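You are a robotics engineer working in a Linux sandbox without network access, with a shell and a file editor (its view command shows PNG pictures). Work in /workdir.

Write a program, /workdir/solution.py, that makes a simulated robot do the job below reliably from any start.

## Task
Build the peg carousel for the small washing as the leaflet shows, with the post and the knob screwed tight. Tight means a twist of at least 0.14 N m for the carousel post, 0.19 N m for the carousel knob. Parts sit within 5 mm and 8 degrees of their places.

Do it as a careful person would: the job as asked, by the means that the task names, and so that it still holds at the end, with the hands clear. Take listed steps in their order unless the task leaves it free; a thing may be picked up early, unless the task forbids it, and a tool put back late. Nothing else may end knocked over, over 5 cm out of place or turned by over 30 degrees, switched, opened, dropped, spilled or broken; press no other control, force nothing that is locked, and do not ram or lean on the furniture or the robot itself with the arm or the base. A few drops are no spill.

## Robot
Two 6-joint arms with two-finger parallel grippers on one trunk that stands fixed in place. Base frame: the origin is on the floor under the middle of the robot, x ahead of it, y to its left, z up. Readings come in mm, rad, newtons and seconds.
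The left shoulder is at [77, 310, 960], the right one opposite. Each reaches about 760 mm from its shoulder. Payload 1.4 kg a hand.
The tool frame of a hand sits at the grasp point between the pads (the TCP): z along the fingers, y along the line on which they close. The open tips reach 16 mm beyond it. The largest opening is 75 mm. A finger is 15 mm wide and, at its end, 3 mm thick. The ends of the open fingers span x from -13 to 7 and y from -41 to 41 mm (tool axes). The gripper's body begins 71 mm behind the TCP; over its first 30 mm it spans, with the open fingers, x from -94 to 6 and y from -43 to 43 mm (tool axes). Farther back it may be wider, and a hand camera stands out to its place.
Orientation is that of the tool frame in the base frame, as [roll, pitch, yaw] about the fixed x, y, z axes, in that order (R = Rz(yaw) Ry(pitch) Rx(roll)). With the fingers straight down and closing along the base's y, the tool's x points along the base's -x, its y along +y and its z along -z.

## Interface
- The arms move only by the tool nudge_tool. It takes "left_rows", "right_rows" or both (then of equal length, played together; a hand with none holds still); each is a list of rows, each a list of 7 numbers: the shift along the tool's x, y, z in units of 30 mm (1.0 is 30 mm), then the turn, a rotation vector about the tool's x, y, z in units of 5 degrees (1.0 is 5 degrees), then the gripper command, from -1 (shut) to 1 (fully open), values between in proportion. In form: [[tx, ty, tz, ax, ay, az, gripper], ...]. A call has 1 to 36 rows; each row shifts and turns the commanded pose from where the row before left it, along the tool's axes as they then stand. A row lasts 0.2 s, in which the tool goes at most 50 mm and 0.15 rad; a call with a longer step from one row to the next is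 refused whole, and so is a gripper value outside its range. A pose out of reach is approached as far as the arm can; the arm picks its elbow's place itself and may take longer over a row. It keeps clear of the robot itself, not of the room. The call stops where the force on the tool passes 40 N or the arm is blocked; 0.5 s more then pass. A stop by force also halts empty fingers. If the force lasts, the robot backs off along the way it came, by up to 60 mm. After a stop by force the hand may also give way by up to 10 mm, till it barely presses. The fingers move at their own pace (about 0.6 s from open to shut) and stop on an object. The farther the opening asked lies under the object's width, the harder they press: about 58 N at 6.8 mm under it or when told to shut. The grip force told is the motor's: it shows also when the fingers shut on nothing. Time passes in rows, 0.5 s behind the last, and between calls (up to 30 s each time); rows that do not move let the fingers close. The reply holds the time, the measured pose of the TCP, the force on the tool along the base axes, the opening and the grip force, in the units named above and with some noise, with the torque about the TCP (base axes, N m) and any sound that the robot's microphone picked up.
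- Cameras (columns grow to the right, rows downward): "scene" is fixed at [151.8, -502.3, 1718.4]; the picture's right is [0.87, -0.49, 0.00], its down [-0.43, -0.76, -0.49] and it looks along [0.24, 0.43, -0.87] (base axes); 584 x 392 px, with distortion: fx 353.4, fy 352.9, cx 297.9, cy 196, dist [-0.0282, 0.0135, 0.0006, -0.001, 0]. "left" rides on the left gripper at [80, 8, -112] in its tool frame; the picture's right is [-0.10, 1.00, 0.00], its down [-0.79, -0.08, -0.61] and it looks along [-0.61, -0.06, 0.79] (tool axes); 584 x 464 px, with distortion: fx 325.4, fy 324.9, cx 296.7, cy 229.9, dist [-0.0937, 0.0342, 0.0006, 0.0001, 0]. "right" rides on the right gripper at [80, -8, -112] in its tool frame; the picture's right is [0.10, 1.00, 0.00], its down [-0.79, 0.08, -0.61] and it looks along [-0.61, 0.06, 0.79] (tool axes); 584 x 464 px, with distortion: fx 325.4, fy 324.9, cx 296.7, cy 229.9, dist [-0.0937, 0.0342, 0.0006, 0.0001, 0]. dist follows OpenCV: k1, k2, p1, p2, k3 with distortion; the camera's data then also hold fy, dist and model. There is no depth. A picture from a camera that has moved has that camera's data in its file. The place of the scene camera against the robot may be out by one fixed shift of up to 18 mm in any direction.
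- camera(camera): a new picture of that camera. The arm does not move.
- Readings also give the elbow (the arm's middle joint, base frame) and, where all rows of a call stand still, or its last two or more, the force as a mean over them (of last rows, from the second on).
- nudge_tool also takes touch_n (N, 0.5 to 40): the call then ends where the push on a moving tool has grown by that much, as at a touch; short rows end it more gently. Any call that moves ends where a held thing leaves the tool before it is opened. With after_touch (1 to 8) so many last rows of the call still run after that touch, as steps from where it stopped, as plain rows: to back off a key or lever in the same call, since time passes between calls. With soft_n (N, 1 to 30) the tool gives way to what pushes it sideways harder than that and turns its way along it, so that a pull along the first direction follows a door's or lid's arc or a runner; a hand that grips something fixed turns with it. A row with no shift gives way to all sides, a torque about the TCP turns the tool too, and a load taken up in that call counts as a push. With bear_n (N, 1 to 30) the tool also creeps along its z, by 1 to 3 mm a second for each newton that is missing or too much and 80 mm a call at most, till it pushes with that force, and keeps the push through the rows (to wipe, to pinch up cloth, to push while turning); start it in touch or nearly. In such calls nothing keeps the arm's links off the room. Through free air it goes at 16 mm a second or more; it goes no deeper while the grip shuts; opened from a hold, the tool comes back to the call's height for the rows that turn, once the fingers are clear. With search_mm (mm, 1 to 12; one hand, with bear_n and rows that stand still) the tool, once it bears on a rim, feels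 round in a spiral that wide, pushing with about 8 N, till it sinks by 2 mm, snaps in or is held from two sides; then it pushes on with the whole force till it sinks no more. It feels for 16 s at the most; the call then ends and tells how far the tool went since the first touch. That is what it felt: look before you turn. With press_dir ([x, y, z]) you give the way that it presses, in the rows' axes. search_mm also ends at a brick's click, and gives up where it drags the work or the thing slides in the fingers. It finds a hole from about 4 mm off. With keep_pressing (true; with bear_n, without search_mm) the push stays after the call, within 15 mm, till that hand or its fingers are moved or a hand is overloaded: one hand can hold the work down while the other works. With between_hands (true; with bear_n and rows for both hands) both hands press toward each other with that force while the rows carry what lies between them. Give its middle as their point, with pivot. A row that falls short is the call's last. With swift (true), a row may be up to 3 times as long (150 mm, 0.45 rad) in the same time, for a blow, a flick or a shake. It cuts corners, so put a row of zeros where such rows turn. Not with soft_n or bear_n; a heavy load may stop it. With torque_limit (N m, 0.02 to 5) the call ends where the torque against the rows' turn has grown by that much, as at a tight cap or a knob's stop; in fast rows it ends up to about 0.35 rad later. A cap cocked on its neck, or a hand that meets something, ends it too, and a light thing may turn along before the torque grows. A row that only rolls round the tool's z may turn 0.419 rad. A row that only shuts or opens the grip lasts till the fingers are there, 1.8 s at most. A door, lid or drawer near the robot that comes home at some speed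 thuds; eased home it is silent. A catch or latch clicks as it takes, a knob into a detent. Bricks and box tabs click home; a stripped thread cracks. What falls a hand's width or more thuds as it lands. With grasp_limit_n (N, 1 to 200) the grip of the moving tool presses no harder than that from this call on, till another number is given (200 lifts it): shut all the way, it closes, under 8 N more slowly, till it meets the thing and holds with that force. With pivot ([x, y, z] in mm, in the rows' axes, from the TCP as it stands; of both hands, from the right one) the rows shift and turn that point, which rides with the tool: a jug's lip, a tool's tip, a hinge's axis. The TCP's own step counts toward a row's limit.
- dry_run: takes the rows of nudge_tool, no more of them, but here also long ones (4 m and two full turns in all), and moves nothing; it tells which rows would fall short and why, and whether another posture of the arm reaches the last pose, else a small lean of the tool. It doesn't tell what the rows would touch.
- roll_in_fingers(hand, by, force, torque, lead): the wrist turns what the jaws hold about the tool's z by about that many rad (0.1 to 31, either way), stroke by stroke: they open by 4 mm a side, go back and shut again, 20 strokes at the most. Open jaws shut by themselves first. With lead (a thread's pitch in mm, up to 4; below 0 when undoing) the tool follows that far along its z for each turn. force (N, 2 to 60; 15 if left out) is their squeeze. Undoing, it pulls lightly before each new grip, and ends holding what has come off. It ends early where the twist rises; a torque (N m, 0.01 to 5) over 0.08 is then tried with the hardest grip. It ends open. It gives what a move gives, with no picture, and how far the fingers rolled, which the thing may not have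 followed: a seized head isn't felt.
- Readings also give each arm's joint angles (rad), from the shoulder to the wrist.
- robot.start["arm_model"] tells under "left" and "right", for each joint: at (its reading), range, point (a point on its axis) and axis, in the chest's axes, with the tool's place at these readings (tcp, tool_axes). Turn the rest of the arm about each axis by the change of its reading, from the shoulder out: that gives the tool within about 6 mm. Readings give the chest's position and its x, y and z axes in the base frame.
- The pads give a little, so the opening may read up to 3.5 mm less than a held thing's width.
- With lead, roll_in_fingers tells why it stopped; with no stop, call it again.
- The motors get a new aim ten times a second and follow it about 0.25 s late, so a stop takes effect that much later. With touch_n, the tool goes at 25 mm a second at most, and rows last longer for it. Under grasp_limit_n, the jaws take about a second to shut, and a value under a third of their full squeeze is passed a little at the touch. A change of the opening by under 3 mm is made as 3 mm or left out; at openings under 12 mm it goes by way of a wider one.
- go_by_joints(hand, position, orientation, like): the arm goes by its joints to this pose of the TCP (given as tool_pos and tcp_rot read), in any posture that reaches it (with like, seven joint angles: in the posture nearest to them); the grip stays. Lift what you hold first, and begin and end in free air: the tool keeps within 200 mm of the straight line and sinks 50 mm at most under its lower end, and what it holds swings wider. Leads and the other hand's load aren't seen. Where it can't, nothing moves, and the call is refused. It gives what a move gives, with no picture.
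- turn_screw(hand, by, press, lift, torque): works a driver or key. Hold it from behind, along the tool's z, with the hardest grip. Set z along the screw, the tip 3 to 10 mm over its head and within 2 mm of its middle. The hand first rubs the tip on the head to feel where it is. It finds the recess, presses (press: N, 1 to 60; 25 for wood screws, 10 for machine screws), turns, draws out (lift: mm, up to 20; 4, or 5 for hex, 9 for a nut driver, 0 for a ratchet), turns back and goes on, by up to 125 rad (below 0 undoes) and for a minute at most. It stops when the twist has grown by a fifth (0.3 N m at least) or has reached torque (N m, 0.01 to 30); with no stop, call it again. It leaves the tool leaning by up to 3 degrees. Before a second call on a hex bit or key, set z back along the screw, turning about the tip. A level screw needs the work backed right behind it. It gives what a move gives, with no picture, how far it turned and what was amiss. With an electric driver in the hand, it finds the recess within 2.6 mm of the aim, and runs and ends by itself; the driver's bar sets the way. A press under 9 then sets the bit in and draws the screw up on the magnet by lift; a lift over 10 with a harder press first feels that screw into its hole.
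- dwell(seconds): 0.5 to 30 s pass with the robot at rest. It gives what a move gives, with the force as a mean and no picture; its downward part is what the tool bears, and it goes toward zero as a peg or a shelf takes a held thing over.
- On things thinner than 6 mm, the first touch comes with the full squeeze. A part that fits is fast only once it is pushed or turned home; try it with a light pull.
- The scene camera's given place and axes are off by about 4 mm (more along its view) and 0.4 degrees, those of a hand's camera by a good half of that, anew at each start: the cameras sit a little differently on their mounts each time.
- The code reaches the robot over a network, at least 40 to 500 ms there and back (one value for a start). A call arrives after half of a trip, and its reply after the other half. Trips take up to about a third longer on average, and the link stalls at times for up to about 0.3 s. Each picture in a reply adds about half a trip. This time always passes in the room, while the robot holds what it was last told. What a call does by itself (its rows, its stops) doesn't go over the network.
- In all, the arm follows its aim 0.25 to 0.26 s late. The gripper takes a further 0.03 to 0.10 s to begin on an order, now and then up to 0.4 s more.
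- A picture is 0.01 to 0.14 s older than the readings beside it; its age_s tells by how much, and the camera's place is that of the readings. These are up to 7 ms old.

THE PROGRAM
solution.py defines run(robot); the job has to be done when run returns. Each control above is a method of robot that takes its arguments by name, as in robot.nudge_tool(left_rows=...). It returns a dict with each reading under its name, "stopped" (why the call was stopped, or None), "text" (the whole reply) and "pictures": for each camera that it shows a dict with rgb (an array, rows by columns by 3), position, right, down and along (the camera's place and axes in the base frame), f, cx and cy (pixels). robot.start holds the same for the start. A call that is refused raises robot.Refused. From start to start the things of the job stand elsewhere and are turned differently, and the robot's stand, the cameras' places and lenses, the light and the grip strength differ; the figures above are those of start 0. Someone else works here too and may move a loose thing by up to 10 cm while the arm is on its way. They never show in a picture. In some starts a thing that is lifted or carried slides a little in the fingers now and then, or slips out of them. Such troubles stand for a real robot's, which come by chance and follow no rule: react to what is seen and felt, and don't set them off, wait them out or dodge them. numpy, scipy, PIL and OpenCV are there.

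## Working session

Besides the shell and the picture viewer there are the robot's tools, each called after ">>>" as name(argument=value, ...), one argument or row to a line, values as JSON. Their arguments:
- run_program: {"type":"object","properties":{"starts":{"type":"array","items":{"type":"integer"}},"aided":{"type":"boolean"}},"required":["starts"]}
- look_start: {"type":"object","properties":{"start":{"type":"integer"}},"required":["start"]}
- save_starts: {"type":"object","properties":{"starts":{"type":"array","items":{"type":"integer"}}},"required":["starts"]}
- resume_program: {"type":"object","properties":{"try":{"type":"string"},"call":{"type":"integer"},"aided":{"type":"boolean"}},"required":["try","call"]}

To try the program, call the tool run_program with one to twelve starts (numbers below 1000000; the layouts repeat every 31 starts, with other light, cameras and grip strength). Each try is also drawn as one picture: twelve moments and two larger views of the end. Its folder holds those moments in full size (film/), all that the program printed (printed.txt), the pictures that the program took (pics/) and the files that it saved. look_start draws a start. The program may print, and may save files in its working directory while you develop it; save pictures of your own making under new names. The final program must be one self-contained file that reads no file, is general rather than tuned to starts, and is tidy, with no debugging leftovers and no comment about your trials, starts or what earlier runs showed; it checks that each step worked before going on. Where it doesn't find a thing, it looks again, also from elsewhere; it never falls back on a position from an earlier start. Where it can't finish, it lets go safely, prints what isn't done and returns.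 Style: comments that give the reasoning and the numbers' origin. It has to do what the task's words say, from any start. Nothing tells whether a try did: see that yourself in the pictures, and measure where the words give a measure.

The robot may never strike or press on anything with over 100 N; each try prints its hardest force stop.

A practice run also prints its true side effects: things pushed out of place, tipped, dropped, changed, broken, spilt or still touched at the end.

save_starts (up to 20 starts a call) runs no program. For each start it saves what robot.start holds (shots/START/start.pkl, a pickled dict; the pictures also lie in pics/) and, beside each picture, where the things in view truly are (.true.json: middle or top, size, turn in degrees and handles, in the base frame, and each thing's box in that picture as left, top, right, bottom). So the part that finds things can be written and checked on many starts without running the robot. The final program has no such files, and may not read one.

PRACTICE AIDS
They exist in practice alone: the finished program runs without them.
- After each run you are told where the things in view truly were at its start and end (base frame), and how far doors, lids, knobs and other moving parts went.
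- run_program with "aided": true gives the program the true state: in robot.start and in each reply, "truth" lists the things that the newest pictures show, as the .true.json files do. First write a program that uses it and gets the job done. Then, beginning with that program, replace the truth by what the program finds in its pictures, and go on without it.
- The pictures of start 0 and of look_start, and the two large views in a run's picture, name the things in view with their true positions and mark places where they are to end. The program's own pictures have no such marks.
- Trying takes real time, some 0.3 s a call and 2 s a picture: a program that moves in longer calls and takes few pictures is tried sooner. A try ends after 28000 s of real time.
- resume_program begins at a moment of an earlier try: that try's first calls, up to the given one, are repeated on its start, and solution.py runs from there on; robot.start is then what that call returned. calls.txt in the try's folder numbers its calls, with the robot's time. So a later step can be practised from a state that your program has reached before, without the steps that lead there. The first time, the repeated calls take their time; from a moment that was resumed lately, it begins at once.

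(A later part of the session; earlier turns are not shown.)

```bash
cd /workdir/dev; wc -l src/*; ls; cat hz.py
```

```text
   195 src/a_geometry.py
   251 src/b_shapes.py
   250 src/c_picture.py
   355 src/d_world.py
   194 src/e_finder.py
   300 src/f_hands.py
   399 src/g_moves.py
   483 src/h_job.py
  2427 total
__pycache__
b0.pkl
b1.pkl
b2.pkl
build.py
bundle.py
bundle2.py
dl.py
e1.py
ed.py
errfit.py
ex.py
feas.py
feas2.py
fing.py
fing2.py
fitgeo.py
geo.py
hz.py
kin.py
lg.sh
mock.py
ov.py
prog.py
q.py
rp.py
sheet.py
side.py
src
src_026
src_028
src_029
src_032
t1.py
t10.py
t11.py
t12.py
t13.py
t14.py
t2.py
t3.py
t4.py
t5.py
t6.py
t7.py
t8.py
t9.py
util.py
vis.py
vw.sh
"""dev harness: call counting, checkpoints, logs"""
import os, traceback
from dl import *
class Counted:
    def __init__(s,robot,n=0): s.rb=robot; s.start=robot.start; s.Refused=robot.Refused; s.n=n; s.truth=robot.start.get('truth'); s.pics=0; s.t=robot.start.get('time_s',0)
    def __getattr__(s,name):
        f=getattr(s.rb,name)
        def g(**k):
            s.n+=1
            try: r=f(**k)
            except s.Refused as e: tape(name,k,str(e)); raise
            tape(name,k,r)
            if r.get('truth'): s.truth=r['truth']
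            if name=='camera': s.pics+=1
            s.t=r.get('time_s',s.t)
            extra=[l for l in r.get('text','').split('\n') if l and not l.startswith(('left_','right_','time_s','chest','truth','left joints','right joints'))]
            if name!='camera' and (extra or r.get('stopped')): log('TEXT',extra,'| stopped' if r.get('stopped') else '')
            return r
        return g
TAPE=[None]
def tape(name,k,r):
    if TAPE[0] is False: return
    if TAPE[0] is None:
        TAPE[0]=open('tape.pkl','wb'); pickle.dump(RB[0].start,TAPE[0]); open('prog_used.py','w').write(open(prog.__file__).read())
    if isinstance(r,dict):
        r=dict(r); r['pictures']={c:dict(p,rgb=cv2.imencode('.png',p['rgb'])[1]) for c,p in (r.get('pictures') or {}).items()} if name=='camera' else {}
    pickle.dump((name,k,r),TAPE[0]); TAPE[0].flush()
LOG=[None]; RB=[None]; LOOKS=[]
def log(*a):
    if LOG[0] is None: LOG[0]=open('log.txt','w')
    print('[%d %.0fs]'%(RB[0].n,RB[0].t) if RB[0] else '',*a,file=LOG[0],flush=True)
def say(*a): log(*a); print(*a)
_fit=World.fit; _see=World.see; FITS=[]
def fit(s,picture,side,thing,others,*a,**k):
    f=_fit(s,picture,side,thing,others,*a,**k)
    if f.count>=12: FITS.append('%s%s %.2f%s/%.1f'%((thing.kind[:5] if thing else 'fing'),'*' if thing and thing.holder else '',f.quality,'' if f.colour>.6 else '(c%.1f)'%f.colour,np.linalg.norm(f.step[:3])))
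    return f
def see(s,picture,side,openings,*a,**k):
    FITS.clear(); r=_see(s,picture,side,openings,*a,**k)
    if RB[0]:
        log('look',len(LOOKS),side,' '.join(FITS)); back=inv(s.tool(side)@s.mount(side))
        LOOKS.append(dict(pic=RB[0].pics,side=side,open=dict(openings),tools={h:back@s.tool(h) for h in BASES},things=[(t.kind,back@s.place(t)) for t in s.things],lens=(picture.focal,picture.centre,picture.dist)))
        TAPE[0] is False or (cv2.imwrite('look%03d.png'%(len(LOOKS)-1),picture.rgb[...,::-1]),pickle.dump(LOOKS[-1],open('looks.pkl','ab')))
    return r
World.fit=fit; World.see=see
def checkpoint(obj,name):
    rig=getattr(obj,'rig',obj); rb=rig.robot; rig.robot=None
    pickle.dump((obj,rb.n),open('ck_%s.pkl'%name,'wb')); rig.robot=rb; log('CHECKPOINT',name,rb.n)
def begin(robot,ck=None):
    if ck:
        obj,n=pickle.load(open(ck,'rb')); RB[0]=Counted(robot,n); rig=getattr(obj,'rig',obj); rig.robot=RB[0]
        for t in rig.world.things: t.shape=SHAPES[t.kind]
        for h in rig.hands.values(): h.__dict__.setdefault('sure',False)
        return obj
    RB[0]=Counted(robot); return RB[0]
def compare(world,kinds=None):
    out=[]
    for k,T,t in truth_poses(RB[0].truth or []):
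        if kinds and k not in kinds or not world.all(k): continue
        c=lambda th:apply(world.place(th),(th.shape.low+th.shape.high)/2)
        th=min(world.all(k),key=lambda th:np.linalg.norm(c(th)-t['centre']))
        out.append('%s %s tilt %s yaw %s d%s'%(k,np.array(t['centre']),t['tilt'],t['yaw'],(c(th)-t['centre']).round(1)))
    return '; '.join(out)
_arr=Hand.arrive
def arrive(s,T,*a,**k):
    q=s.joints(T); r=_arr(s,T,*a,**k)
    log('arrive',s.side,(q/DEG).round(0),s.way,((q-s.world.joints[s.side])/DEG).round(2),'miss',(s.tool()[:3,3]-T[:3,3]).round(1)); return r
Hand.arrive=arrive
def st(h): return '%s p%s op %.1f F%s M%s'%(h.side,h.tool()[:3,3].round(1),h.reading('opening'),h.reading('contact_force'),h.reading('ft_torque'))
def deg(s): return (s*[1,1,1,1/DEG,1/DEG,1/DEG]).round(2)

def _note(*a): log(*[np.round(x,2) if isinstance(x,(np.ndarray,float)) else x for x in a])
prog.note=_note
def listing(W):
    TP=truth_poses(RB[0].truth or []); out=[]
    for th in W.things:
        c=apply(W.place(th),(th.shape.low+th.shape.high)/2); m=[(np.linalg.norm(c-t['centre']),t) for k,T,t in TP if k==th.kind]
        n=th.kind+('?' if th.doubted else '')+('' if tilt_of(th.T)<3 else '(%.0f)'%tilt_of(th.T))
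        if m: d,tt=min(m,key=lambda x:x[0]); out.append('%s:%.0f%s'%(n,d,'' if abs(tt['tilt']-tilt_of(th.T))<5 else '!T'))
        else: out.append(n)
    return ' '.join(out)
def full(robot,stop=None,ck=None):
    M=begin(robot,ck) if ck else Builder(begin(robot)); W=M.world; t0=time.time()
    sv=Builder.survey; ns=Builder.next_step
    def survey(s):
        if ck: return
        sv(s); log('SURVEY',listing(W))
        if stop=='survey': raise Trouble('stop')
    last=[None]
    def next_step(s):
        r=ns(s); key=(r and r[0],sum(t.fitted for t in W.things))
        if key!=last[0] and not any(h.held for h in s.hands.values()):
            last[0]=key; checkpoint(s,'%02d%s'%(key[1],'t' if r and 'tight' in r[0] else '' if 'foot' in s.done else 'f'))
            if stop and r and stop in r[0]: raise Trouble('stop')
        return r
    Builder.survey=survey; Builder.next_step=next_step
    try: M.build()
    except Exception:
        log(traceback.format_exc()); say('EXC',traceback.format_exc().split('\n')[-2][-150:])
    Builder.next_step=ns
    log(listing(W)); checkpoint(M,'end')
    try: M.finish()
    except Exception: log(traceback.format_exc()); say('EXC finish')
    say('%.0fs real, %.0fs robot, fitted %d'%(time.time()-t0,RB[0].t,sum(t.fitted for t in W.things)))
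```

```bash
cd /workdir/dev; cat src/a_geometry.py src/d_world.py
```

```text
"""Builds the peg carousel in the leaflet's order: dish, post, hub, arms, clamp disc, knob, pegs.

The fits leave 0.5 to 0.8 mm a side, while the hands lie some millimetres and degrees from where
they are read. So the edges of the parts' known shapes are fitted to every picture of the hand
cameras, and one Kalman filter holds the places of all parts together with the errors of both arms.
Lengths are in mm; angles are in degrees where a name or a comment doesn't say rad.
"""
import contextlib
import copy
import itertools

import cv2
import numpy as np
from scipy.sparse.csgraph import dijkstra
from scipy.spatial import ConvexHull
from scipy.spatial.distance import cdist
from scipy.spatial.transform import Rotation


class Trouble(Exception):
    """A step did not work out."""


class NoWay(Trouble):
    """A pose can't be reached by a clear way; nothing has moved."""


# ------------------------------------------------------------------------------------- poses

UP = np.array([0.0, 0.0, 1.0])
DEG = np.pi / 180


def rot(v):
    return cv2.Rodrigues(np.array(v, float))[0]


def rotvec(R):
    return Rotation.from_matrix(R).as_rotvec()


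def pose(R=np.eye(3), p=(0, 0, 0)):
    T = np.eye(4)
    T[:3, :3], T[:3, 3] = R, p
    return T


def at(x=0, y=0, z=0, yaw=0):
    return pose(rot(UP * yaw * DEG), (x, y, z))


def turn(x=0, y=0, z=0):
    return pose(rot(np.array([x, y, z]) * DEG))


def inv(T):
    return pose(T[:3, :3].T, -T[:3, :3].T @ T[:3, 3])


def apply(T, points):
    return np.asarray(points, float) @ T[:3, :3].T + T[:3, 3]


def moved(T, shift):
    return pose(T[:3, :3], T[:3, 3] + shift)


def raised(T, height):
    return moved(T, UP * height)


def from_step(d):
    """The pose of a step: three mm and a rotation vector in rad."""
    return pose(rot(d[3:]), d[:3])


def to_step(T):
    return np.r_[T[:3, 3], rotvec(T[:3, :3])]


def skew(v):
    return np.array([[0, -v[2], v[1]], [v[2], 0, -v[0]], [-v[1], v[0], 0]])


def adjoint(T):
    """Turns a small step in the frame T into the same step in the frame around it."""
    A = np.zeros((6, 6))
    A[:3, :3] = A[3:, 3:] = T[:3, :3]
    A[:3, 3:] = skew(T[:3, 3]) @ T[:3, :3]
    return A


def spread(mm, degrees):
    """The covariance of a step, from its standard deviations along and about the three axes."""
    return np.diag(np.r_[np.ones(3) * mm, np.ones(3) * DEG * degrees] ** 2)


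def wrap(angle, period=360):
    return (angle + period / 2) % period - period / 2


def bearing(v):
    return np.arctan2(v[1], v[0]) / DEG


def yaw_of(T):
    return bearing(T[:3, 0])


def tilt_of(T):
    return np.arccos(np.clip(T[2, 2], -1, 1)) / DEG


def apart(A, B):
    """The level distance of two poses."""
    return float(np.hypot(*(A[:2, 3] - B[:2, 3])))


def upright(T):
    return at(*T[:3, 3], yaw_of(T))


def pointing(heading, pitch=0, lean=0):
    """A tool that points down with its camera looking along heading, pitched ahead and leant aside."""
    return turn(z=heading) @ turn(y=-pitch) @ turn(x=lean) @ pose(np.diag([-1.0, 1, -1]))


def between(A, B, mm=30, degrees=6):
    """The poses on the straight way from A to B, without A."""
    shift, spin = B[:3, 3] - A[:3, 3], rotvec(A[:3, :3].T @ B[:3, :3])
    n = int(max(1, np.ceil(np.linalg.norm(shift) / mm), np.ceil(np.linalg.norm(spin) / DEG / degrees)))
    return [pose(A[:3, :3] @ rot(spin * i / n), A[:3, 3] + shift * i / n) for i in range(1, n + 1)]


# -------------------------------------------------------------------------------- kinematics
# The lengths and ranges are those of robot.start["arm_model"], the same for both arms. The joints
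# are counted here as heading, shoulder, elbow, wrist pitch, wrist yaw and roll, in rad.

BASES = {"left": np.array([60.0, 300, 960]), "right": np.array([60.0, -300, 960])}
SHOULDER_OUT, UPPER_ARM, FOREARM, WRIST_LINK, ELBOW_ZERO = 20.0, 264.0, 252.24, 74.0, 0.2401
WRIST_TO_TCP = np.array([44.0, 0, 166.3])
JOINT_LOW = np.array([-2.5, -1.52, 0.49, -1.52, -1.52, -2.04])  # the elbow is not driven straighter than 0.49
JOINT_HIGH = np.array([2.5, 2.04, 3.03, 1.52, 1.52, 2.04])


def joints_for(side, T):
    """The joint angles for a tool pose, or for an array of them; the elbow comes out straight where out of reach."""
    wx, wy, wz = np.moveaxis(T[..., :3, 3] - T[..., :3, :3] @ WRIST_TO_TCP - BASES[side], -1, 0)
    heading = np.arctan2(wy, wx)
    c, s = np.cos(heading)[..., None], np.sin(heading)[..., None]
    # The tool's three axes along the arm's plane, across it and upward.
    out, across, up = c * T[..., 0, :3] + s * T[..., 1, :3], c * T[..., 1, :3] - s * T[..., 0, :3], T[..., 2, :3]
    link = np.arctan2(out[..., 2], up[..., 2]) % (2 * np.pi)
    r, z = np.hypot(wx, wy) - SHOULDER_OUT - WRIST_LINK * np.sin(link), wz - WRIST_LINK * np.cos(link)
    bend = np.arccos(np.clip((r * r + z * z - UPPER_ARM ** 2 - FOREARM ** 2) / (2 * UPPER_ARM * FOREARM), -1, 1))
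    shoulder = np.arctan2(r, z) - np.arctan2(FOREARM * np.sin(bend), UPPER_ARM + FOREARM * np.cos(bend))
    yaw_axis = np.cos(link)[..., None] * out - np.sin(link)[..., None] * up
    return np.stack([heading, shoulder, bend + ELBOW_ZERO, link - shoulder - bend - ELBOW_ZERO,
                     np.arcsin(np.clip(across[..., 2], -1, 1)), np.arctan2(yaw_axis[..., 1], yaw_axis[..., 0])], -1)


def chain(side, q):
    """The tool pose, a point on each joint's axis and the axes."""
    c, s = np.cos(q[0]), np.sin(q[0])
    out, left = np.array([c, s, 0]), np.array([-s, c, 0])
    link = q[1] + q[2] + q[3]

    def along(angle):
        return np.sin(angle) * out + np.cos(angle) * UP

    shoulder = BASES[side] + SHOULDER_OUT * out
    elbow = shoulder + UPPER_ARM * along(q[1])
    pitch = elbow + FOREARM * along(q[1] + q[2] - ELBOW_ZERO)
    wrist = pitch + WRIST_LINK * along(link)
    yaw_axis = along(link + np.pi / 2)
    z = np.cos(q[4]) * along(link) + np.sin(q[4]) * left
    y = np.cos(q[4]) * left - np.sin(q[4]) * along(link)
    c, s = np.cos(q[5]), np.sin(q[5])
    R = np.array([c * yaw_axis - s * y, c * y + s * yaw_axis, z]).T
    return (pose(R, wrist + R @ WRIST_TO_TCP), np.array([BASES[side], shoulder, elbow, pitch, wrist, wrist]),
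            np.array([UP, left, left, left, -yaw_axis, -z]))


def joint_room(q):
    """How far (rad) the joint nearest to its end is from it; below 0 the pose can't be reached."""
    return np.minimum(q - JOINT_LOW, JOINT_HIGH - q).min(-1)


def weight_torques(T, points, axes):
    """The joints' torques (N m) from rough link masses (kg); the filter scales them to the sag."""
    centres = np.array([(points[1] + points[2]) / 2, (points[2] + points[3]) / 2, (points[3] + points[4]) / 2,
                        points[4], apply(T, (-35, 0, -85))])
    carried = np.triu(np.ones((6, 6)))[:, 1:] * [1.2, 1.0, 0.45, 0.35, 0.7]
    lever = carried @ centres - carried.sum(1)[:, None] * points
    return 9.81e-3 * (lever[:, 0] * axes[:, 1] - lever[:, 1] * axes[:, 0])


# -------------------------------------------------------------------------------- the filter

UNMISTAKABLE = ("foot", "dish", "hub", "disc")  # large, and there is only one of each


class Thing:
    """A part or a tray. T is its pose in the base frame, or in the tool frame of the hand that holds it."""

    def __init__(self, kind, T, index):
        self.kind, self.shape, self.T, self.index = kind, SHAPES[kind], T, index
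        self.holder = None
        self.fitted = False  # it is on the carousel
        self.doubted = False  # it is no longer where T says; it stays an obstacle there till it is found again
        self.sight = None  # what the newest picture showed of it: True, False (it isn't there) or None

    def lies(self):
        return tilt_of(self.T) > 45


class World:
    """An error-state Kalman filter over the poses of all things and the errors of both arms.

    An arm's errors are: an offset of each joint, a shift of its base, the sag of each joint under the
    arm's weight, the seat of its camera, some play in each joint that fades as the arm moves on, and
    the noise of the newest reading.
    """
    OFFSET, SHIFT, SAG, SEAT, PLAY, NOISE = (slice(*s) for s in itertools.pairwise((0, 6, 9, 15, 21, 27, 33)))
    PLAY_SIGMA = np.array([0.1, 0.1, 0.12, 0.15, 0.2, 0.25]) * DEG
    NOISE_SIGMA = np.r_[[0.3] * 3, [0.06 * DEG] * 3]
    # The task gives 2 to 6 degrees at the hand (mostly from the wrist), and 2 mm and 0.25 degrees for a camera.
    PRIOR = np.r_[np.array([0.7, 1, 1.3, 3, 2.5, 2.5]) * DEG, [9] * 3, 1e-5, 0.003, 0.003, 0.01, 0.01, 0.01,
                  [2.2] * 3, [0.25 * DEG] * 3, PLAY_SIGMA, NOISE_SIGMA]

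    def __init__(self, mounts, joints):
        self.mounts, self.joints = mounts, dict(joints)
        self.index = {side: np.arange(33) + 33 * k for k, side in enumerate(BASES)}
        self.errors = {side: np.zeros(33) for side in BASES}
        self.cov = np.diag(np.tile(self.PRIOR, 2) ** 2)
        self.things = []
        self.charted = TABLE_Z + 225  # below this height there may be things not yet found; the post is the tallest

    # The arms

    def fading(self, side, q):
        return np.exp(-np.abs(q - self.joints[side]).sum() / 0.8)

    def bent(self, side, q, torques):
        e = self.errors[side]
        return e[self.OFFSET] + e[self.SAG] * torques + e[self.PLAY] * self.fading(side, q)

    def true_chain(self, side, q):
        """chain() as the arm truly stands when its joints read q."""
        T, points, axes = chain(side, q + self.bent(side, q, weight_torques(*chain(side, q))))
        shift = self.errors[side][self.SHIFT]
        return moved(T, shift), points + shift, axes

    def tool(self, side):
        return self.true_chain(side, self.joints[side])[0] @ from_step(self.errors[side][self.NOISE])

    def joints_for(self, side, T):
        """What the joints have to read for the tool to be truly at T."""
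        true = joints_for(side, moved(T, -self.errors[side][self.SHIFT]))
        torques = weight_torques(*chain(side, true))
        return true - self.bent(side, true - self.bent(side, true, torques), torques)

    def rough_joints(self, side, T):
        e = self.errors[side]
        return joints_for(side, at(*-e[self.SHIFT]) @ T) - e[self.OFFSET]

    def joint_room(self, side, q):
        """The commands end at the joints' read range, and the stops are where the joints truly are."""
        return np.minimum(joint_room(q), joint_room(q + self.errors[side][self.OFFSET] * [0, 0, 0, 1, 1, 1]))

    def follow(self, side, q):
        """Takes a new reading of the joints."""
        for part, keep, sigma in ((self.PLAY, self.fading(side, q), self.PLAY_SIGMA), (self.NOISE, 0, self.NOISE_SIGMA)):
            index = self.index[side][part]
            self.errors[side][part] *= keep
            self.cov[index] *= keep
            self.cov[:, index] *= keep
            self.cov[index, index] += (1 - keep ** 2) * sigma ** 2
        self.joints[side] = q

    def tool_rates(self, side):
        """The step of the tool, in its own axes, for a change of the state."""
        q = self.joints[side]
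        T, points, axes = self.true_chain(side, q)
        back = T[:3, :3].T
        J = np.r_[back @ np.cross(axes, T[:3, 3] - points).T, back @ axes.T]
        rates = np.zeros((6, len(self.cov)))
        rates[:, self.index[side]] = np.c_[J, np.r_[back, np.zeros((3, 3))], J * weight_torques(*chain(side, q)),
                                           np.zeros((6, 6)), J, np.eye(6)]
        return rates

    def mount(self, side):
        return self.mounts[side] @ from_step(self.errors[side][self.SEAT])

    # The things

    def all(self, kind, **state):
        return [t for t in self.things if t.kind == kind and all(getattr(t, k) == v for k, v in state.items())]

    def one(self, kind):
        return next(iter(self.all(kind)), None)

    def place(self, thing):
        return self.tool(thing.holder) @ thing.T if thing.holder else thing.T

    def unit(self, index):
        return np.eye(len(self.cov))[index]

    def place_rates(self, thing):
        rates = self.unit(thing.index)
        return rates + adjoint(inv(thing.T)) @ self.tool_rates(thing.holder) if thing.holder else rates

    def redefine(self, thing, T, rates, noise, holder=None):
        """Gives a thing a new pose whose error is rates times the state's error, plus noise."""
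        row = rates @ self.cov
        own = row @ rates.T + noise
        self.cov[thing.index], self.cov[:, thing.index] = row, row.T
        self.cov[np.ix_(thing.index, thing.index)] = own
        thing.T, thing.holder = T, holder

    def add(self, kind, T, noise):
        thing = Thing(kind, T, np.arange(6) + len(self.cov))
        self.cov = np.pad(self.cov, (0, 6))
        self.things.append(thing)
        self.reset(thing, T, noise)
        return thing

    def remove(self, thing):
        self.cov = np.delete(np.delete(self.cov, thing.index, 0), thing.index, 1)
        self.things.remove(thing)
        for other in self.things:
            other.index = other.index - 6 * (other.index[0] > thing.index[0])

    def floor(self, point, kind=None):
        """The height on which a part at that point would rest. Till the trays are found, all but the foot is on one."""
        trays = self.all("arm tray") + self.all("peg tray")
        over = any((np.abs(apply(inv(tray.T), point)[:2]) < (130, 165)).all() for tray in trays)
        return TRAY_Z if over or len(trays) < 2 and kind != "foot" else TABLE_Z

    def reset(self, thing, T, noise):
        self.redefine(thing, T, np.zeros((6, len(self.cov))), noise)

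    def seat(self, thing, parent, T, noise):
        """The thing now lies at T in its parent's frame."""
        self.redefine(thing, self.place(parent) @ T, adjoint(inv(T)) @ self.place_rates(parent), noise)

    def take(self, thing, side, noise):
        T = inv(self.tool(side)) @ self.place(thing)
        self.redefine(thing, T, self.place_rates(thing) - adjoint(inv(T)) @ self.tool_rates(side), noise, side)

    def leave(self, thing, noise):
        self.redefine(thing, self.place(thing), self.place_rates(thing), noise)

    def loosen(self, things, noise, frame=None, motion=np.eye(4)):
        """The things have moved as one body, by a motion with that noise, both in the given frame."""
        frame = things[0].T if frame is None else frame
        rates = np.zeros((len(self.cov), 6))
        for thing in things:
            thing.T = from_step(to_step(frame @ motion @ inv(frame) @ thing.T))  # the detour keeps rounding errors from growing
            rates[thing.index] = adjoint(inv(thing.T) @ frame)
        self.cov += rates @ noise @ rates.T

    def update(self, rates, info, pull):
        """Takes in a measurement of rates times the state, given by its normal equations."""
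        across = self.cov @ rates.T
        gain = across @ np.linalg.inv(np.eye(len(info)) + info @ rates @ across)
        change = gain @ pull
        self.cov -= gain @ info @ across.T
        self.cov = (self.cov + self.cov.T) / 2
        for side in BASES:
            self.errors[side] += change[self.index[side]]
        for thing in self.things:
            thing.T = thing.T @ from_step(change[thing.index])

    def measure(self, rates, values, sigmas):
        info = np.diag(1 / np.square(np.ones(len(rates)) * sigmas))
        self.update(np.array(rates), info, info @ values)

    # Pictures

    def in_camera(self, side, thing):
        """A thing's pose in a hand camera's frame and its rates; the tool frame itself for no thing."""
        mount = self.mount(side)
        if thing is None:
            T, rates = inv(mount), np.zeros((6, len(self.cov)))
        elif thing.holder == side:
            T, rates = inv(mount) @ thing.T, self.unit(thing.index)
        else:
            T = inv(self.tool(side) @ mount) @ self.place(thing)
            rates = self.place_rates(thing) - adjoint(inv(mount @ T)) @ self.tool_rates(side)
        return T, rates - adjoint(inv(T)) @ self.unit(self.index[side][self.SEAT])

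    def bodies(self, side, openings, but=()):
        """All that may hide something from a hand's camera, with the poses in that camera's frame."""
        back = inv(self.tool(side) @ self.mount(side))
        return ([(cached(hand_outline, round(openings[s])), back @ self.tool(s)) for s in BASES]
                + [(t.shape, back @ self.place(t)) for t in self.things if t not in but and t.kind != "leaflet"])

    def fit(self, picture, side, thing, others, extra=0, shape=None):
        T, rates = self.in_camera(side, thing)
        fit = Fit(picture, shape or thing.shape, T, rates @ self.cov @ rates.T + extra, others)
        fit.state_rates = rates
        return fit

    def see(self, picture, side, openings, focus=(), most=8):
        """Fits the things in focus, those held and so many of the largest that a hand camera's picture shows."""
        for thing in self.things:
            thing.sight = None
            if thing.holder:
                self.loosen([thing], spread(0.08, 0.08), np.eye(4))
        if openings[side] > 40:
            fit = self.fit(picture, side, None, [], shape=finger_edges(openings[side]))
            if fit.quality > 0.55:
                self.accept(fit)
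        sizes = {}
        for thing in self.things:
            T = self.in_camera(side, thing)[0]
            points = seen_edges(picture, thing.shape, T, self.bodies(side, openings, [thing]))[0]
            if len(points) >= 12 and np.linalg.norm(T[:3, 3]) < (600 if thing.kind in UNMISTAKABLE else 470):
                sizes[thing] = np.sum(thing.shape.spacing / apply(T, points)[:, 2]) * (thing.kind != "leaflet")
        order = sorted(filter(sizes.get, sizes), key=sizes.get, reverse=True)
        order = order[:most] + [t for t in order[most:] if t in focus or t.holder]
        # Each fit narrows the search for the next, so those that might take a neighbour for themselves come last.
        for thing in sorted(order, key=lambda t: t.kind not in UNMISTAKABLE):
            others = self.bodies(side, openings, [thing])
            fit = self.fit(picture, side, thing, others)
            if fit.count >= 12 and not fit.good() and (thing in focus or thing.holder):
                fit = self.fit_wider(picture, side, thing, others) or fit
            if fit.count >= 12:
                thing.sight = fit.good(0.7 if thing.doubted else 0)
                if thing.sight:
                    self.accept(fit)
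                loose = not thing.holder and not thing.fitted and not (thing.kind == "foot" and self.carousel()[1:])
                if thing.shape.colour and loose and fit.share() > 0.5:
                    thing.doubted = not thing.sight and (thing.doubted or min(fit.quality, fit.colour) < 0.33)
        picture.pose = self.tool(side) @ self.mount(side)

    def carousel(self):
        return self.all("foot") + [t for t in self.things if t.fitted]

    def rotor(self):
        """The parts that turn on the post."""
        return [t for t in self.things if t.fitted and t.kind in ("hub", "arm", "peg")]

    def spun(self, thing, angle):
        """Where a thing would be with the hub turned by that angle."""
        if angle and thing in self.rotor():
            hub = self.one("hub").T
            return hub @ at(yaw=angle) @ inv(hub) @ thing.T
        return self.place(thing)

    def freedoms(self, thing):
        """The ways in which a thing may have moved unseen, the likeliest first: (what moves, frame, noise)."""
        if thing.holder:
            return [([thing], np.eye(4), spread(5, 4))]
        if thing not in self.carousel():
            return [([thing], at(*thing.T[:3, 3]), spread([7, 7, 0], [0, 0, 7]))]
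        slid = [(self.carousel(), self.one("foot").T, spread([mm, mm, 0], 0)) for mm in (7, 18)]
        if thing.kind == "post":  # its two long edges would match any others
            return []
        if thing not in self.rotor():
            return slid
        spun = (self.rotor(), self.one("hub").T, spread(0, [0, 0, 12 if thing.kind == "hub" else 5]))
        if thing.kind == "hub":
            return [spun, *slid]
        return [self.rocking(thing, 3) if thing.kind == "arm" else ([thing], thing.T, spread([1, 1, 5], 3)), spun]

    def rocking(self, arm, degrees):
        pegs = [peg for peg in self.all("peg", fitted=True) if apart(peg.T, arm.T @ at(EYE_X)) < 20]
        return [arm] + pegs, arm.T @ at(TENON_X, 0, 11), spread(degrees / 6, degrees)

    def fit_wider(self, picture, side, thing, others):
        """Looks for a thing as if it had moved in each of the ways that it can; None if it hasn't."""
        for group, frame, noise in self.freedoms(thing):
            A = adjoint(inv(thing.T) @ frame)
            if self.fit(picture, side, thing, others, A @ noise @ A.T).good(0.62):
                self.loosen(group, noise, frame)
                return self.fit(picture, side, thing, others)
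        return None

    def sweep(self, picture, side, openings, things, motions):
        """Of these motions (base frame), the one after which most of the things' cores show their colour."""
        frames = inv(self.tool(side) @ self.mount(side)) @ np.array(motions)
        hands, hits, shown = self.bodies(side, openings, self.things), 0, 0
        for thing in things:
            X = np.concatenate([apply(T @ thing.T, thing.shape.core) for T in frames])
            u, tint, seen = picture.pixels(X), np.zeros(len(X)), np.zeros(len(X))
            index = np.flatnonzero(picture.shows(u) & (X[:, 2] > 20))
            index = index[unhidden(X[index], hands)]
            tint[index], seen[index] = picture.colour_map(thing.shape.colour)[tuple(u[index].round().astype(int).T[::-1])], 1
            hits, shown = hits + tint.reshape(len(frames), -1).sum(1), shown + seen.reshape(len(frames), -1).sum(1)
        lengths = np.array([np.linalg.norm(apply(T, things[0].T[:3, 3]) - things[0].T[:3, 3]) for T in motions])
        return motions[np.argmax(hits / (shown + 8) - lengths / 4000)]  # of equal matches, the nearest

    def relocate(self, picture, side, openings):
        """Searches a picture for a carousel that was pushed by up to 11 cm or spun; tells whether it showed."""
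        dish, arms = self.one("dish"), self.all("arm", fitted=True)

        def arms_show():
            sights = [arm.sight for arm in arms]
            return not arms or sights.count(True) > sights.count(False)

        self.see(picture, side, openings, [dish], 20)
        if not dish.sight:
            shifts = [at(x, y) for x in range(-110, 111, 5) for y in range(-110, 111, 5)]
            self.loosen(self.carousel(), 0 * np.eye(6), np.eye(4), self.sweep(picture, side, openings, [dish], shifts))
            self.shaken(8)
            self.see(picture, side, openings, [dish, *self.rotor()[:1]], 0)
        if dish.sight and not arms_show():
            hub = self.one("hub").T
            spins = [hub @ at(yaw=angle) @ inv(hub) for angle in range(-180, 180, 2)]
            coloured = [t for t in self.rotor() if t.kind != "hub"]
            self.loosen(self.rotor(), 0 * np.eye(6), np.eye(4), self.sweep(picture, side, openings, coloured, spins))
            self.shaken(0, 2)
            self.see(picture, side, openings, [dish, *self.rotor()], 0)
        return dish.sight and arms_show()

    def shaken(self, mm, degrees=0):
        """The carousel was touched: it may have slid that far, and its hub may have turned that much."""
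        self.loosen(self.carousel(), spread([mm, mm, 0], 0), self.one("foot").T)
        if degrees and self.rotor():
            self.loosen(self.rotor(), spread(0, [0, 0, degrees]), self.one("hub").T)

    def rocked(self, arms):
        """These fitted arms may have rocked in their sockets, with their pegs."""
        for arm in arms:
            group, frame, noise = self.rocking(arm, 1.2)
            self.loosen(group, noise, frame)

    def accept(self, fit):
        """Takes in a fit, but with no more weight than the shapes' own accuracy of about 0.15 mm deserves."""
        centre = fit.points.mean(0)
        size = 2 * np.sqrt(((fit.points - centre) ** 2).sum(1).mean())
        ray = centre - inv(fit.guess)[:3, 3]
        floor = spread(0.08, 0.15 / size / DEG)
        # The post's distance would rest on its width alone, which blur and shade change by some percent.
        floor[:3, :3] += np.outer(ray, ray) * (0.06 if fit.shape is SHAPES["post"] else 0.15 / size) ** 2
        A = adjoint(at(*centre))
        damping = np.linalg.inv(np.eye(6) + fit.info @ A @ floor @ A.T)
        self.update(fit.state_rates, damping @ fit.info, damping @ fit.pull)


CACHE = {}


def cached(function, *arguments):
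    key = (function, arguments)
    if key not in CACHE:
        CACHE[key] = function(*arguments)
    return CACHE[key]
```

```bash
cd /workdir/dev; cat src/f_hands.py
```

```text
# ------------------------------------------------------------------------------------- hands

def read_pose(reply, side):
    return pose(Rotation.from_euler("xyz", reply[side + "_tcp_rot"]).as_matrix(), reply[side + "_tool_pos"])


def eased(n):
    """n fractions of a way that begins and ends slowly."""
    t = np.arange(1, n + 1) / n
    return t - 0.7 * np.sin(2 * np.pi * t) / (2 * np.pi)


class Room:
    """What one hand has to keep clear of: the table, the things, the trunk and the other arm."""
    # The trunk as dry_run shows it: a beam up to this x and z, and the shoulders and chest as balls on it.
    BEAM = np.array([150, 895])
    TRUNK = np.array([(60, y, z, 45) for y in (-300, 300) for z in (920, 960, 1000)] + [(0, 0, 930, 70), (0, 0, 1000, 70)])

    def __init__(self, hand, ignore=(), others=None, spin=0):
        """others are the joint angles at which the other arm is to be reckoned with; its present ones by default."""
        self.world, self.side = hand.world, hand.side
        others = [self.world.joints[hand.other.side]] if others is None else others
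        # The robot's own guard stops a hand some 40 mm short of the other one.
        self.other = np.concatenate([self.TRUNK + [0, 0, 0, 10]] + [hand.other.balls(q) + [0, 0, 0, 45] for q in others])
        things = [t for t in self.world.things if t not in ignore and t.holder != self.side]
        self.bodies = [(t.shape, inv(self.world.spun(t, spin))) for t in things]

    def clearance(self, q, local):
        """The least gap (mm, up to 40) of an arm whose joints read q and whose hand is these balls."""
        T, points, axes = self.world.true_chain(self.side, q)
        links = link_balls(points, axes)
        centres, radii = np.r_[apply(T, local[:, :3]), links[:, :3]], np.r_[local[:, 3], links[:, 3]]
        gap = min(40.0, (centres[:, 2] - radii).min() - self.world.charted,
                  (np.linalg.norm(np.maximum(centres[:, ::2] - self.BEAM, 0), axis=1) - radii).min(),
                  (cdist(centres, self.other[:, :3]) - radii[:, None] - self.other[:, 3]).min())
        for shape, back in self.bodies:
            p = apply(back, centres)
            near = np.linalg.norm(np.maximum(np.maximum(shape.low - p, p - shape.high), 0), axis=1) - radii < gap
            if near.any():
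                gap = min(gap, (shape.distance(p[near]) - radii[near]).min())
        return gap


class Hand:
    """One arm. Its poses are true ones; the filter's errors turn them into what has to be commanded."""
    LAG = np.array([0.1, 0.27, 0.25, 0.8, 0.55, 0.7]) * DEG  # friction leaves a moving joint so far behind
    LEVERS = np.array([450, 450, 400, 250, 170, 100])  # mm that the hand goes for a rad of each joint

    def __init__(self, rig, side):
        self.rig, self.world, self.side = rig, rig.world, side
        self.command, self.sure = read_pose(rig.reply, side), False  # the robot's commanded pose
        self.asked = 75.0  # the opening that the fingers are told
        self.width, self.home = 0.0, None  # the width that they gripped last, and where that thing came from
        self.way = np.zeros(6)  # the way (-1 to 1) that each joint is told to lead
        self.bias, self.arrivals, self.run_up = np.zeros(6), 0, None  # what the arrivals at this place have taught

    @property
    def other(self):
        return self.rig.hands["left" if self.side == "right" else "right"]

    @property
    def held(self):
        return next((t for t in self.world.things if t.holder == self.side), None)

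    def holds(self):
        """Whether the fingers still stand on a thing of the width that they took; the pads give by up to 3.5 mm."""
        return self.reading("opening") > max(self.width - 5, 0.6)

    def reading(self, name):
        return self.rig.reply[f"{self.side}_{name}"]

    def tool(self):
        return self.world.tool(self.side)

    def joints(self, T):
        return self.world.joints_for(self.side, T)

    def reaches(self, T, spare=0.02):
        return self.world.joint_room(self.side, self.joints(T)) > spare

    def outline(self, opening=None):
        """The hand's balls and those of its load, in the tool frame."""
        balls, load = cached(hand_balls, round(self.reading("opening") if opening is None else opening)), self.held
        return np.r_[balls, np.c_[apply(load.T, load.shape.skin), np.zeros(len(load.shape.skin))]] if load else balls

    def balls(self, q):
        """Fewer and larger balls, for the whole arm with its load when the joints read q."""
        T, points, axes = self.world.true_chain(self.side, q)
        local = self.outline()
        local = np.r_[local[local[:, 3] > 10][::2], local[local[:, 3] <= 10][::9] + [0, 0, 0, 6], [(-10, 0, -10, 20)]]
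        return np.r_[np.c_[apply(T, local[:, :3]), local[:, 3]], link_balls(points, axes)]

    # Commands

    def send(self, path, **options):
        """Plays these joint angles, one for each row, and tells why the robot stopped, if it did."""
        poses, last = [], self.command
        for q in path:
            poses += between(last, chain(self.side, q)[0], 46, 8)
            last = poses[-1]
        for first in range(0, len(poses), 36):
            rows = []
            for T in poses[first:first + 36]:
                step = to_step(inv(self.command) @ T)
                rows.append([float(v) for v in (*step[:3] / 30, *step[3:] / DEG / 5, self.asked / 37.5 - 1)])
                self.command = T
            reply = self.rig.call("nudge_tool", **{self.side + "_rows": rows}, **options)
            if reply["stopped"]:  # the robot then takes the measured pose for its command
                self.command, self.sure = read_pose(reply, self.side), False
                return reply["stopped"]
            if any(name.startswith(self.side + " hand out of reach") for name in reply):
                self.command = chain(self.side, self.world.joints[self.side] + self.bias + self.way * self.LAG)[0]
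                self.sure = False
                raise Trouble("the arm fell short of a pose")
        return None

    def step_to(self, q):
        """A short way by the joints. It ends twice as exactly as rows do, and sets the command that rows start from."""
        T = chain(self.side, q)[0]
        try:
            reply = self.rig.call("go_by_joints", hand=self.side, position=T[:3, 3].tolist(), like=self.reading("joint angles"),
                                  orientation=Rotation.from_matrix(T[:3, :3]).as_euler("xyz").tolist())
        except self.rig.robot.Refused:
            return self.send([q])
        self.command, self.sure = read_pose(reply, self.side) if reply["stopped"] else T, not reply["stopped"]
        return reply["stopped"]

    def settle(self):
        """The robot's command isn't told, so after a stop it is set anew."""
        if not self.sure:
            self.step_to(self.commanded())

    def commanded(self):
        return joints_for(self.side, self.command)

    def set_opening(self, opening, **options):
        self.asked = float(np.clip(opening, 0, 75))
        self.send([self.commanded()], **options)

    def glide(self, poses, **options):
        """Follows these poses, one for each row, with each joint told to lead by its friction's lag."""
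        path, last = [], self.commanded() - self.bias - self.way * self.LAG
        for T in poses:
            q = self.joints(T)
            self.way = np.clip(self.way + (q - last) / (0.15 * DEG), -1, 1)
            path.append(q + self.bias + self.way * self.LAG)
            last = q
        return self.send(path, **options)

    def aim(self):
        """The true pose that the command stands for."""
        return self.world.true_chain(self.side, self.commanded() - self.bias - self.way * self.LAG)[0]

    def slide(self, T, pace=12, **options):
        return self.glide(between(self.aim(), T, pace, pace / 3), **options)

    def arrive(self, T, point=(0, 0, 0), onward=-UP, learn=True):
        """Brings a point of the tool frame to its place at T, along onward, and learns from the miss.

        Only a joint that has been moving for a while lags by the same angle each time. So the run-up of
        12 mm also turns the tool about the point, in the way that moves even the idlest joint the most.
        """
        if np.abs((self.joints(T) - self.world.joints[self.side]) * self.LEVERS).max() > 70:  # too far to go unchecked
            self.travel(moved(T, -12 * onward))
        if self.run_up is None:
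            pivot = at(*apply(T, point))
            starts = self.world.rough_joints(self.side, np.array(
                [moved(pivot @ turn(*a) @ inv(pivot) @ T, -12 * onward) for a in itertools.product((-1.6, 0, 1.6), repeat=3)]))
            ways = self.world.rough_joints(self.side, T) - starts
            self.run_up = ways[np.argmax((np.abs(ways) / (self.LAG + 0.5 * DEG)).min(1) + np.minimum(
                self.world.joint_room(self.side, starts) - 0.02, 0) * 100 - np.abs(ways).max(1) / (20 * DEG))]
        q, self.way = self.joints(T), np.sign(self.run_up)
        lead = self.way * self.LAG
        if self.send([q + self.bias - self.run_up - lead]) or self.step_to(q + self.bias + lead):
            raise Trouble("the hand met something")
        if learn:
            self.arrivals += 1
            self.bias = np.clip(self.bias + max(1 / self.arrivals, 0.4) * (q - self.world.joints[self.side]), -1.2 * DEG, 1.2 * DEG)

    # Ways through the room

    def waypoints(self, T):
        """Joint angles for poses near T: back along the fingers, higher up and farther in or out."""
        out = (T[:3, 3] - BASES[self.side]) * [1, 1, 0]
        radius = np.linalg.norm(out)
        shifts = [up * UP - inward * out / radius for up in (0, 35, 80, 140, 220) for inward in (-50, 0, 50, 110, 190)
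                  if radius - inward > 170 and (up or inward)]
        for shift in shifts + [T[:3, :3] @ v for v in ((0, 0, -30), (0, 0, -70), (50, 0, -10), (-50, 0, -10))]:
            for pitch in (0, 15, 30, 45):
                q = self.joints(pose(rot(np.cross(out, UP) / radius * pitch * DEG) @ T[:3, :3], T[:3, 3] + shift))
                if self.world.joint_room(self.side, q) > 0.03:
                    yield q
                    break

    def route(self, goal, room, scatter):
        """A short and roomy way to these joint angles as stretches (from, to, gaps on the way); None if there is none.

        It leads over the waypoints of both ends and so many poses that are scattered round them by chance.
        """
        local, ends = self.outline(), np.array([self.world.joints[self.side], goal])
        end_gaps = np.array([room.clearance(q, local) for q in ends])
        nodes = [*ends]
        for end, gap in zip(ends, end_gaps):
            nodes += [q for q in self.waypoints(self.world.true_chain(self.side, end)[0]) if room.clearance(q, local) > 12]
            near = (end + self.rig.random.normal(size=6) * size / self.LEVERS for size in np.tile((12, 25, 50, 90), 5 * scatter))
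            nodes += itertools.islice((q for q in near if self.world.joint_room(self.side, q) > 0.02
                                       and room.clearance(q, local) > min(gap + 5, 14)), scatter)
        lengths = cdist(np.array(nodes) * self.LEVERS, np.array(nodes) * self.LEVERS) + 40  # a corner costs time
        cost, stretches = lengths + 80, {}  # a stretch that has been checked is preferred

        def toll(a, b):
            """12 mm cover the arm's lag and swing, and 28 mm the map's errors too; the ends may be tighter."""
            way = np.linspace(a, b, int(np.linalg.norm((b - a) * self.LEVERS) / 14) + 3)
            far = cdist(way * self.LEVERS, ends * self.LEVERS)
            gaps = np.zeros(len(way))
            for i in np.argsort(-(np.arange(len(way)) * 0.618 % 1)):  # in scattered order, to meet an obstacle early
                gaps[i] = room.clearance(way[i], local)
                if gaps[i] < min(12, *(end_gaps - 1 + 0.1 * far[i])):
                    return np.inf, None
            wanted = np.minimum(28, (end_gaps + 0.35 * far).min(1))
            return 0.6 * np.sum(np.maximum(wanted - gaps, 0) ** 2), (a, b, gaps)

        while len(stretches) < 2500:
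            length, before = dijkstra(cost, indices=1, return_predecessors=True)
            if np.isinf(length[0]):
                break
            path = [0]
            while path[-1] != 1:
                path.append(before[path[-1]])
            edges = list(itertools.pairwise(path))
            for edge in edges:
                if edge not in stretches:
                    extra, stretches[edge] = toll(*(nodes[i] for i in edge))
                    cost[edge] = cost[edge[::-1]] = lengths[edge] + extra
                    if extra > 80:
                        break
            else:
                return [stretches[edge] for edge in edges]
        return None

    def travel(self, T, opening=None):
        """Goes to T by a clear way, slowly at corners and in tight places, with the narrower of both openings."""
        goal, room = self.joints(T), Room(self)
        if not self.reaches(T, 0) or room.clearance(goal, self.outline(opening)) < -3:
            raise NoWay("there is no room for the hand")
        self.settle()
        if opening is not None and opening < self.asked - 3:
            self.set_opening(opening)
        stretches = self.route(goal, room, 0) or self.route(goal, room, 40)
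        if stretches is None:
            raise NoWay("there is no clear way for the hand")
        self.way, self.bias, self.arrivals, self.run_up = np.zeros(6), np.zeros(6), 0, None
        path = []
        for a, b, gaps in stretches:
            along = np.linspace(0, np.linalg.norm((b - a) * self.LEVERS) + 1e-6, len(gaps))
            limits = np.clip(1.6 * gaps, 10, 46)  # mm a row
            limits[[0, -1]] = 7
            paces = np.sqrt((limits ** 2 + 20 * np.abs(along[:, None] - along)).min(1))  # 10 mm a row faster with each row
            times = np.r_[0, np.cumsum(2 * np.diff(along) / (paces[1:] + paces[:-1]))]
            rows = np.linspace(0, times[-1], int(times[-1]) + 2)[1:]
            path += [a + t * (b - a) for t in np.interp(rows, times, along / along[-1])]
        if self.send(path):
            raise Trouble("the hand met something")
        if opening is not None and opening > self.asked:
            self.set_opening(opening)


class Rig:
    """The robot's two hands and cameras, with the filter that is fed by them."""

    def __init__(self, robot):
        self.robot, self.reply, self.random = robot, robot.start, np.random.default_rng(0)
        mounts = {s: inv(read_pose(self.reply, s)) @ Picture(self.reply["pictures"][s]).given for s in BASES}
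        self.world = World(mounts, {s: joints_for(s, read_pose(self.reply, s)) for s in BASES})
        self.hands = {side: Hand(self, side) for side in BASES}

    def call(self, name, **arguments):
        self.reply = getattr(self.robot, name)(**arguments)
        for side in BASES:
            self.world.follow(side, joints_for(side, read_pose(self.reply, side)))
        return self.reply

    def openings(self):
        return {side: hand.reading("opening") for side, hand in self.hands.items()}

    def shoot(self, hand):
        picture = Picture(self.robot.camera(camera=hand.side)["pictures"][hand.side])
        self.world.follow(hand.side, joints_for(hand.side, picture.given @ inv(self.world.mounts[hand.side])))
        return picture

    def look(self, hands, *focus):
        """Takes a picture with each hand and fits what they show; a thing is in sight if any of them shows it."""
        sights = {}
        for hand in hands:
            self.world.see(self.shoot(hand), hand.side, self.openings(), focus)
            sights.update({t: t.sight or sights.get(t, False) for t in self.world.things if t.sight is not None})
        for thing, sight in sights.items():
            thing.sight = sight
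```

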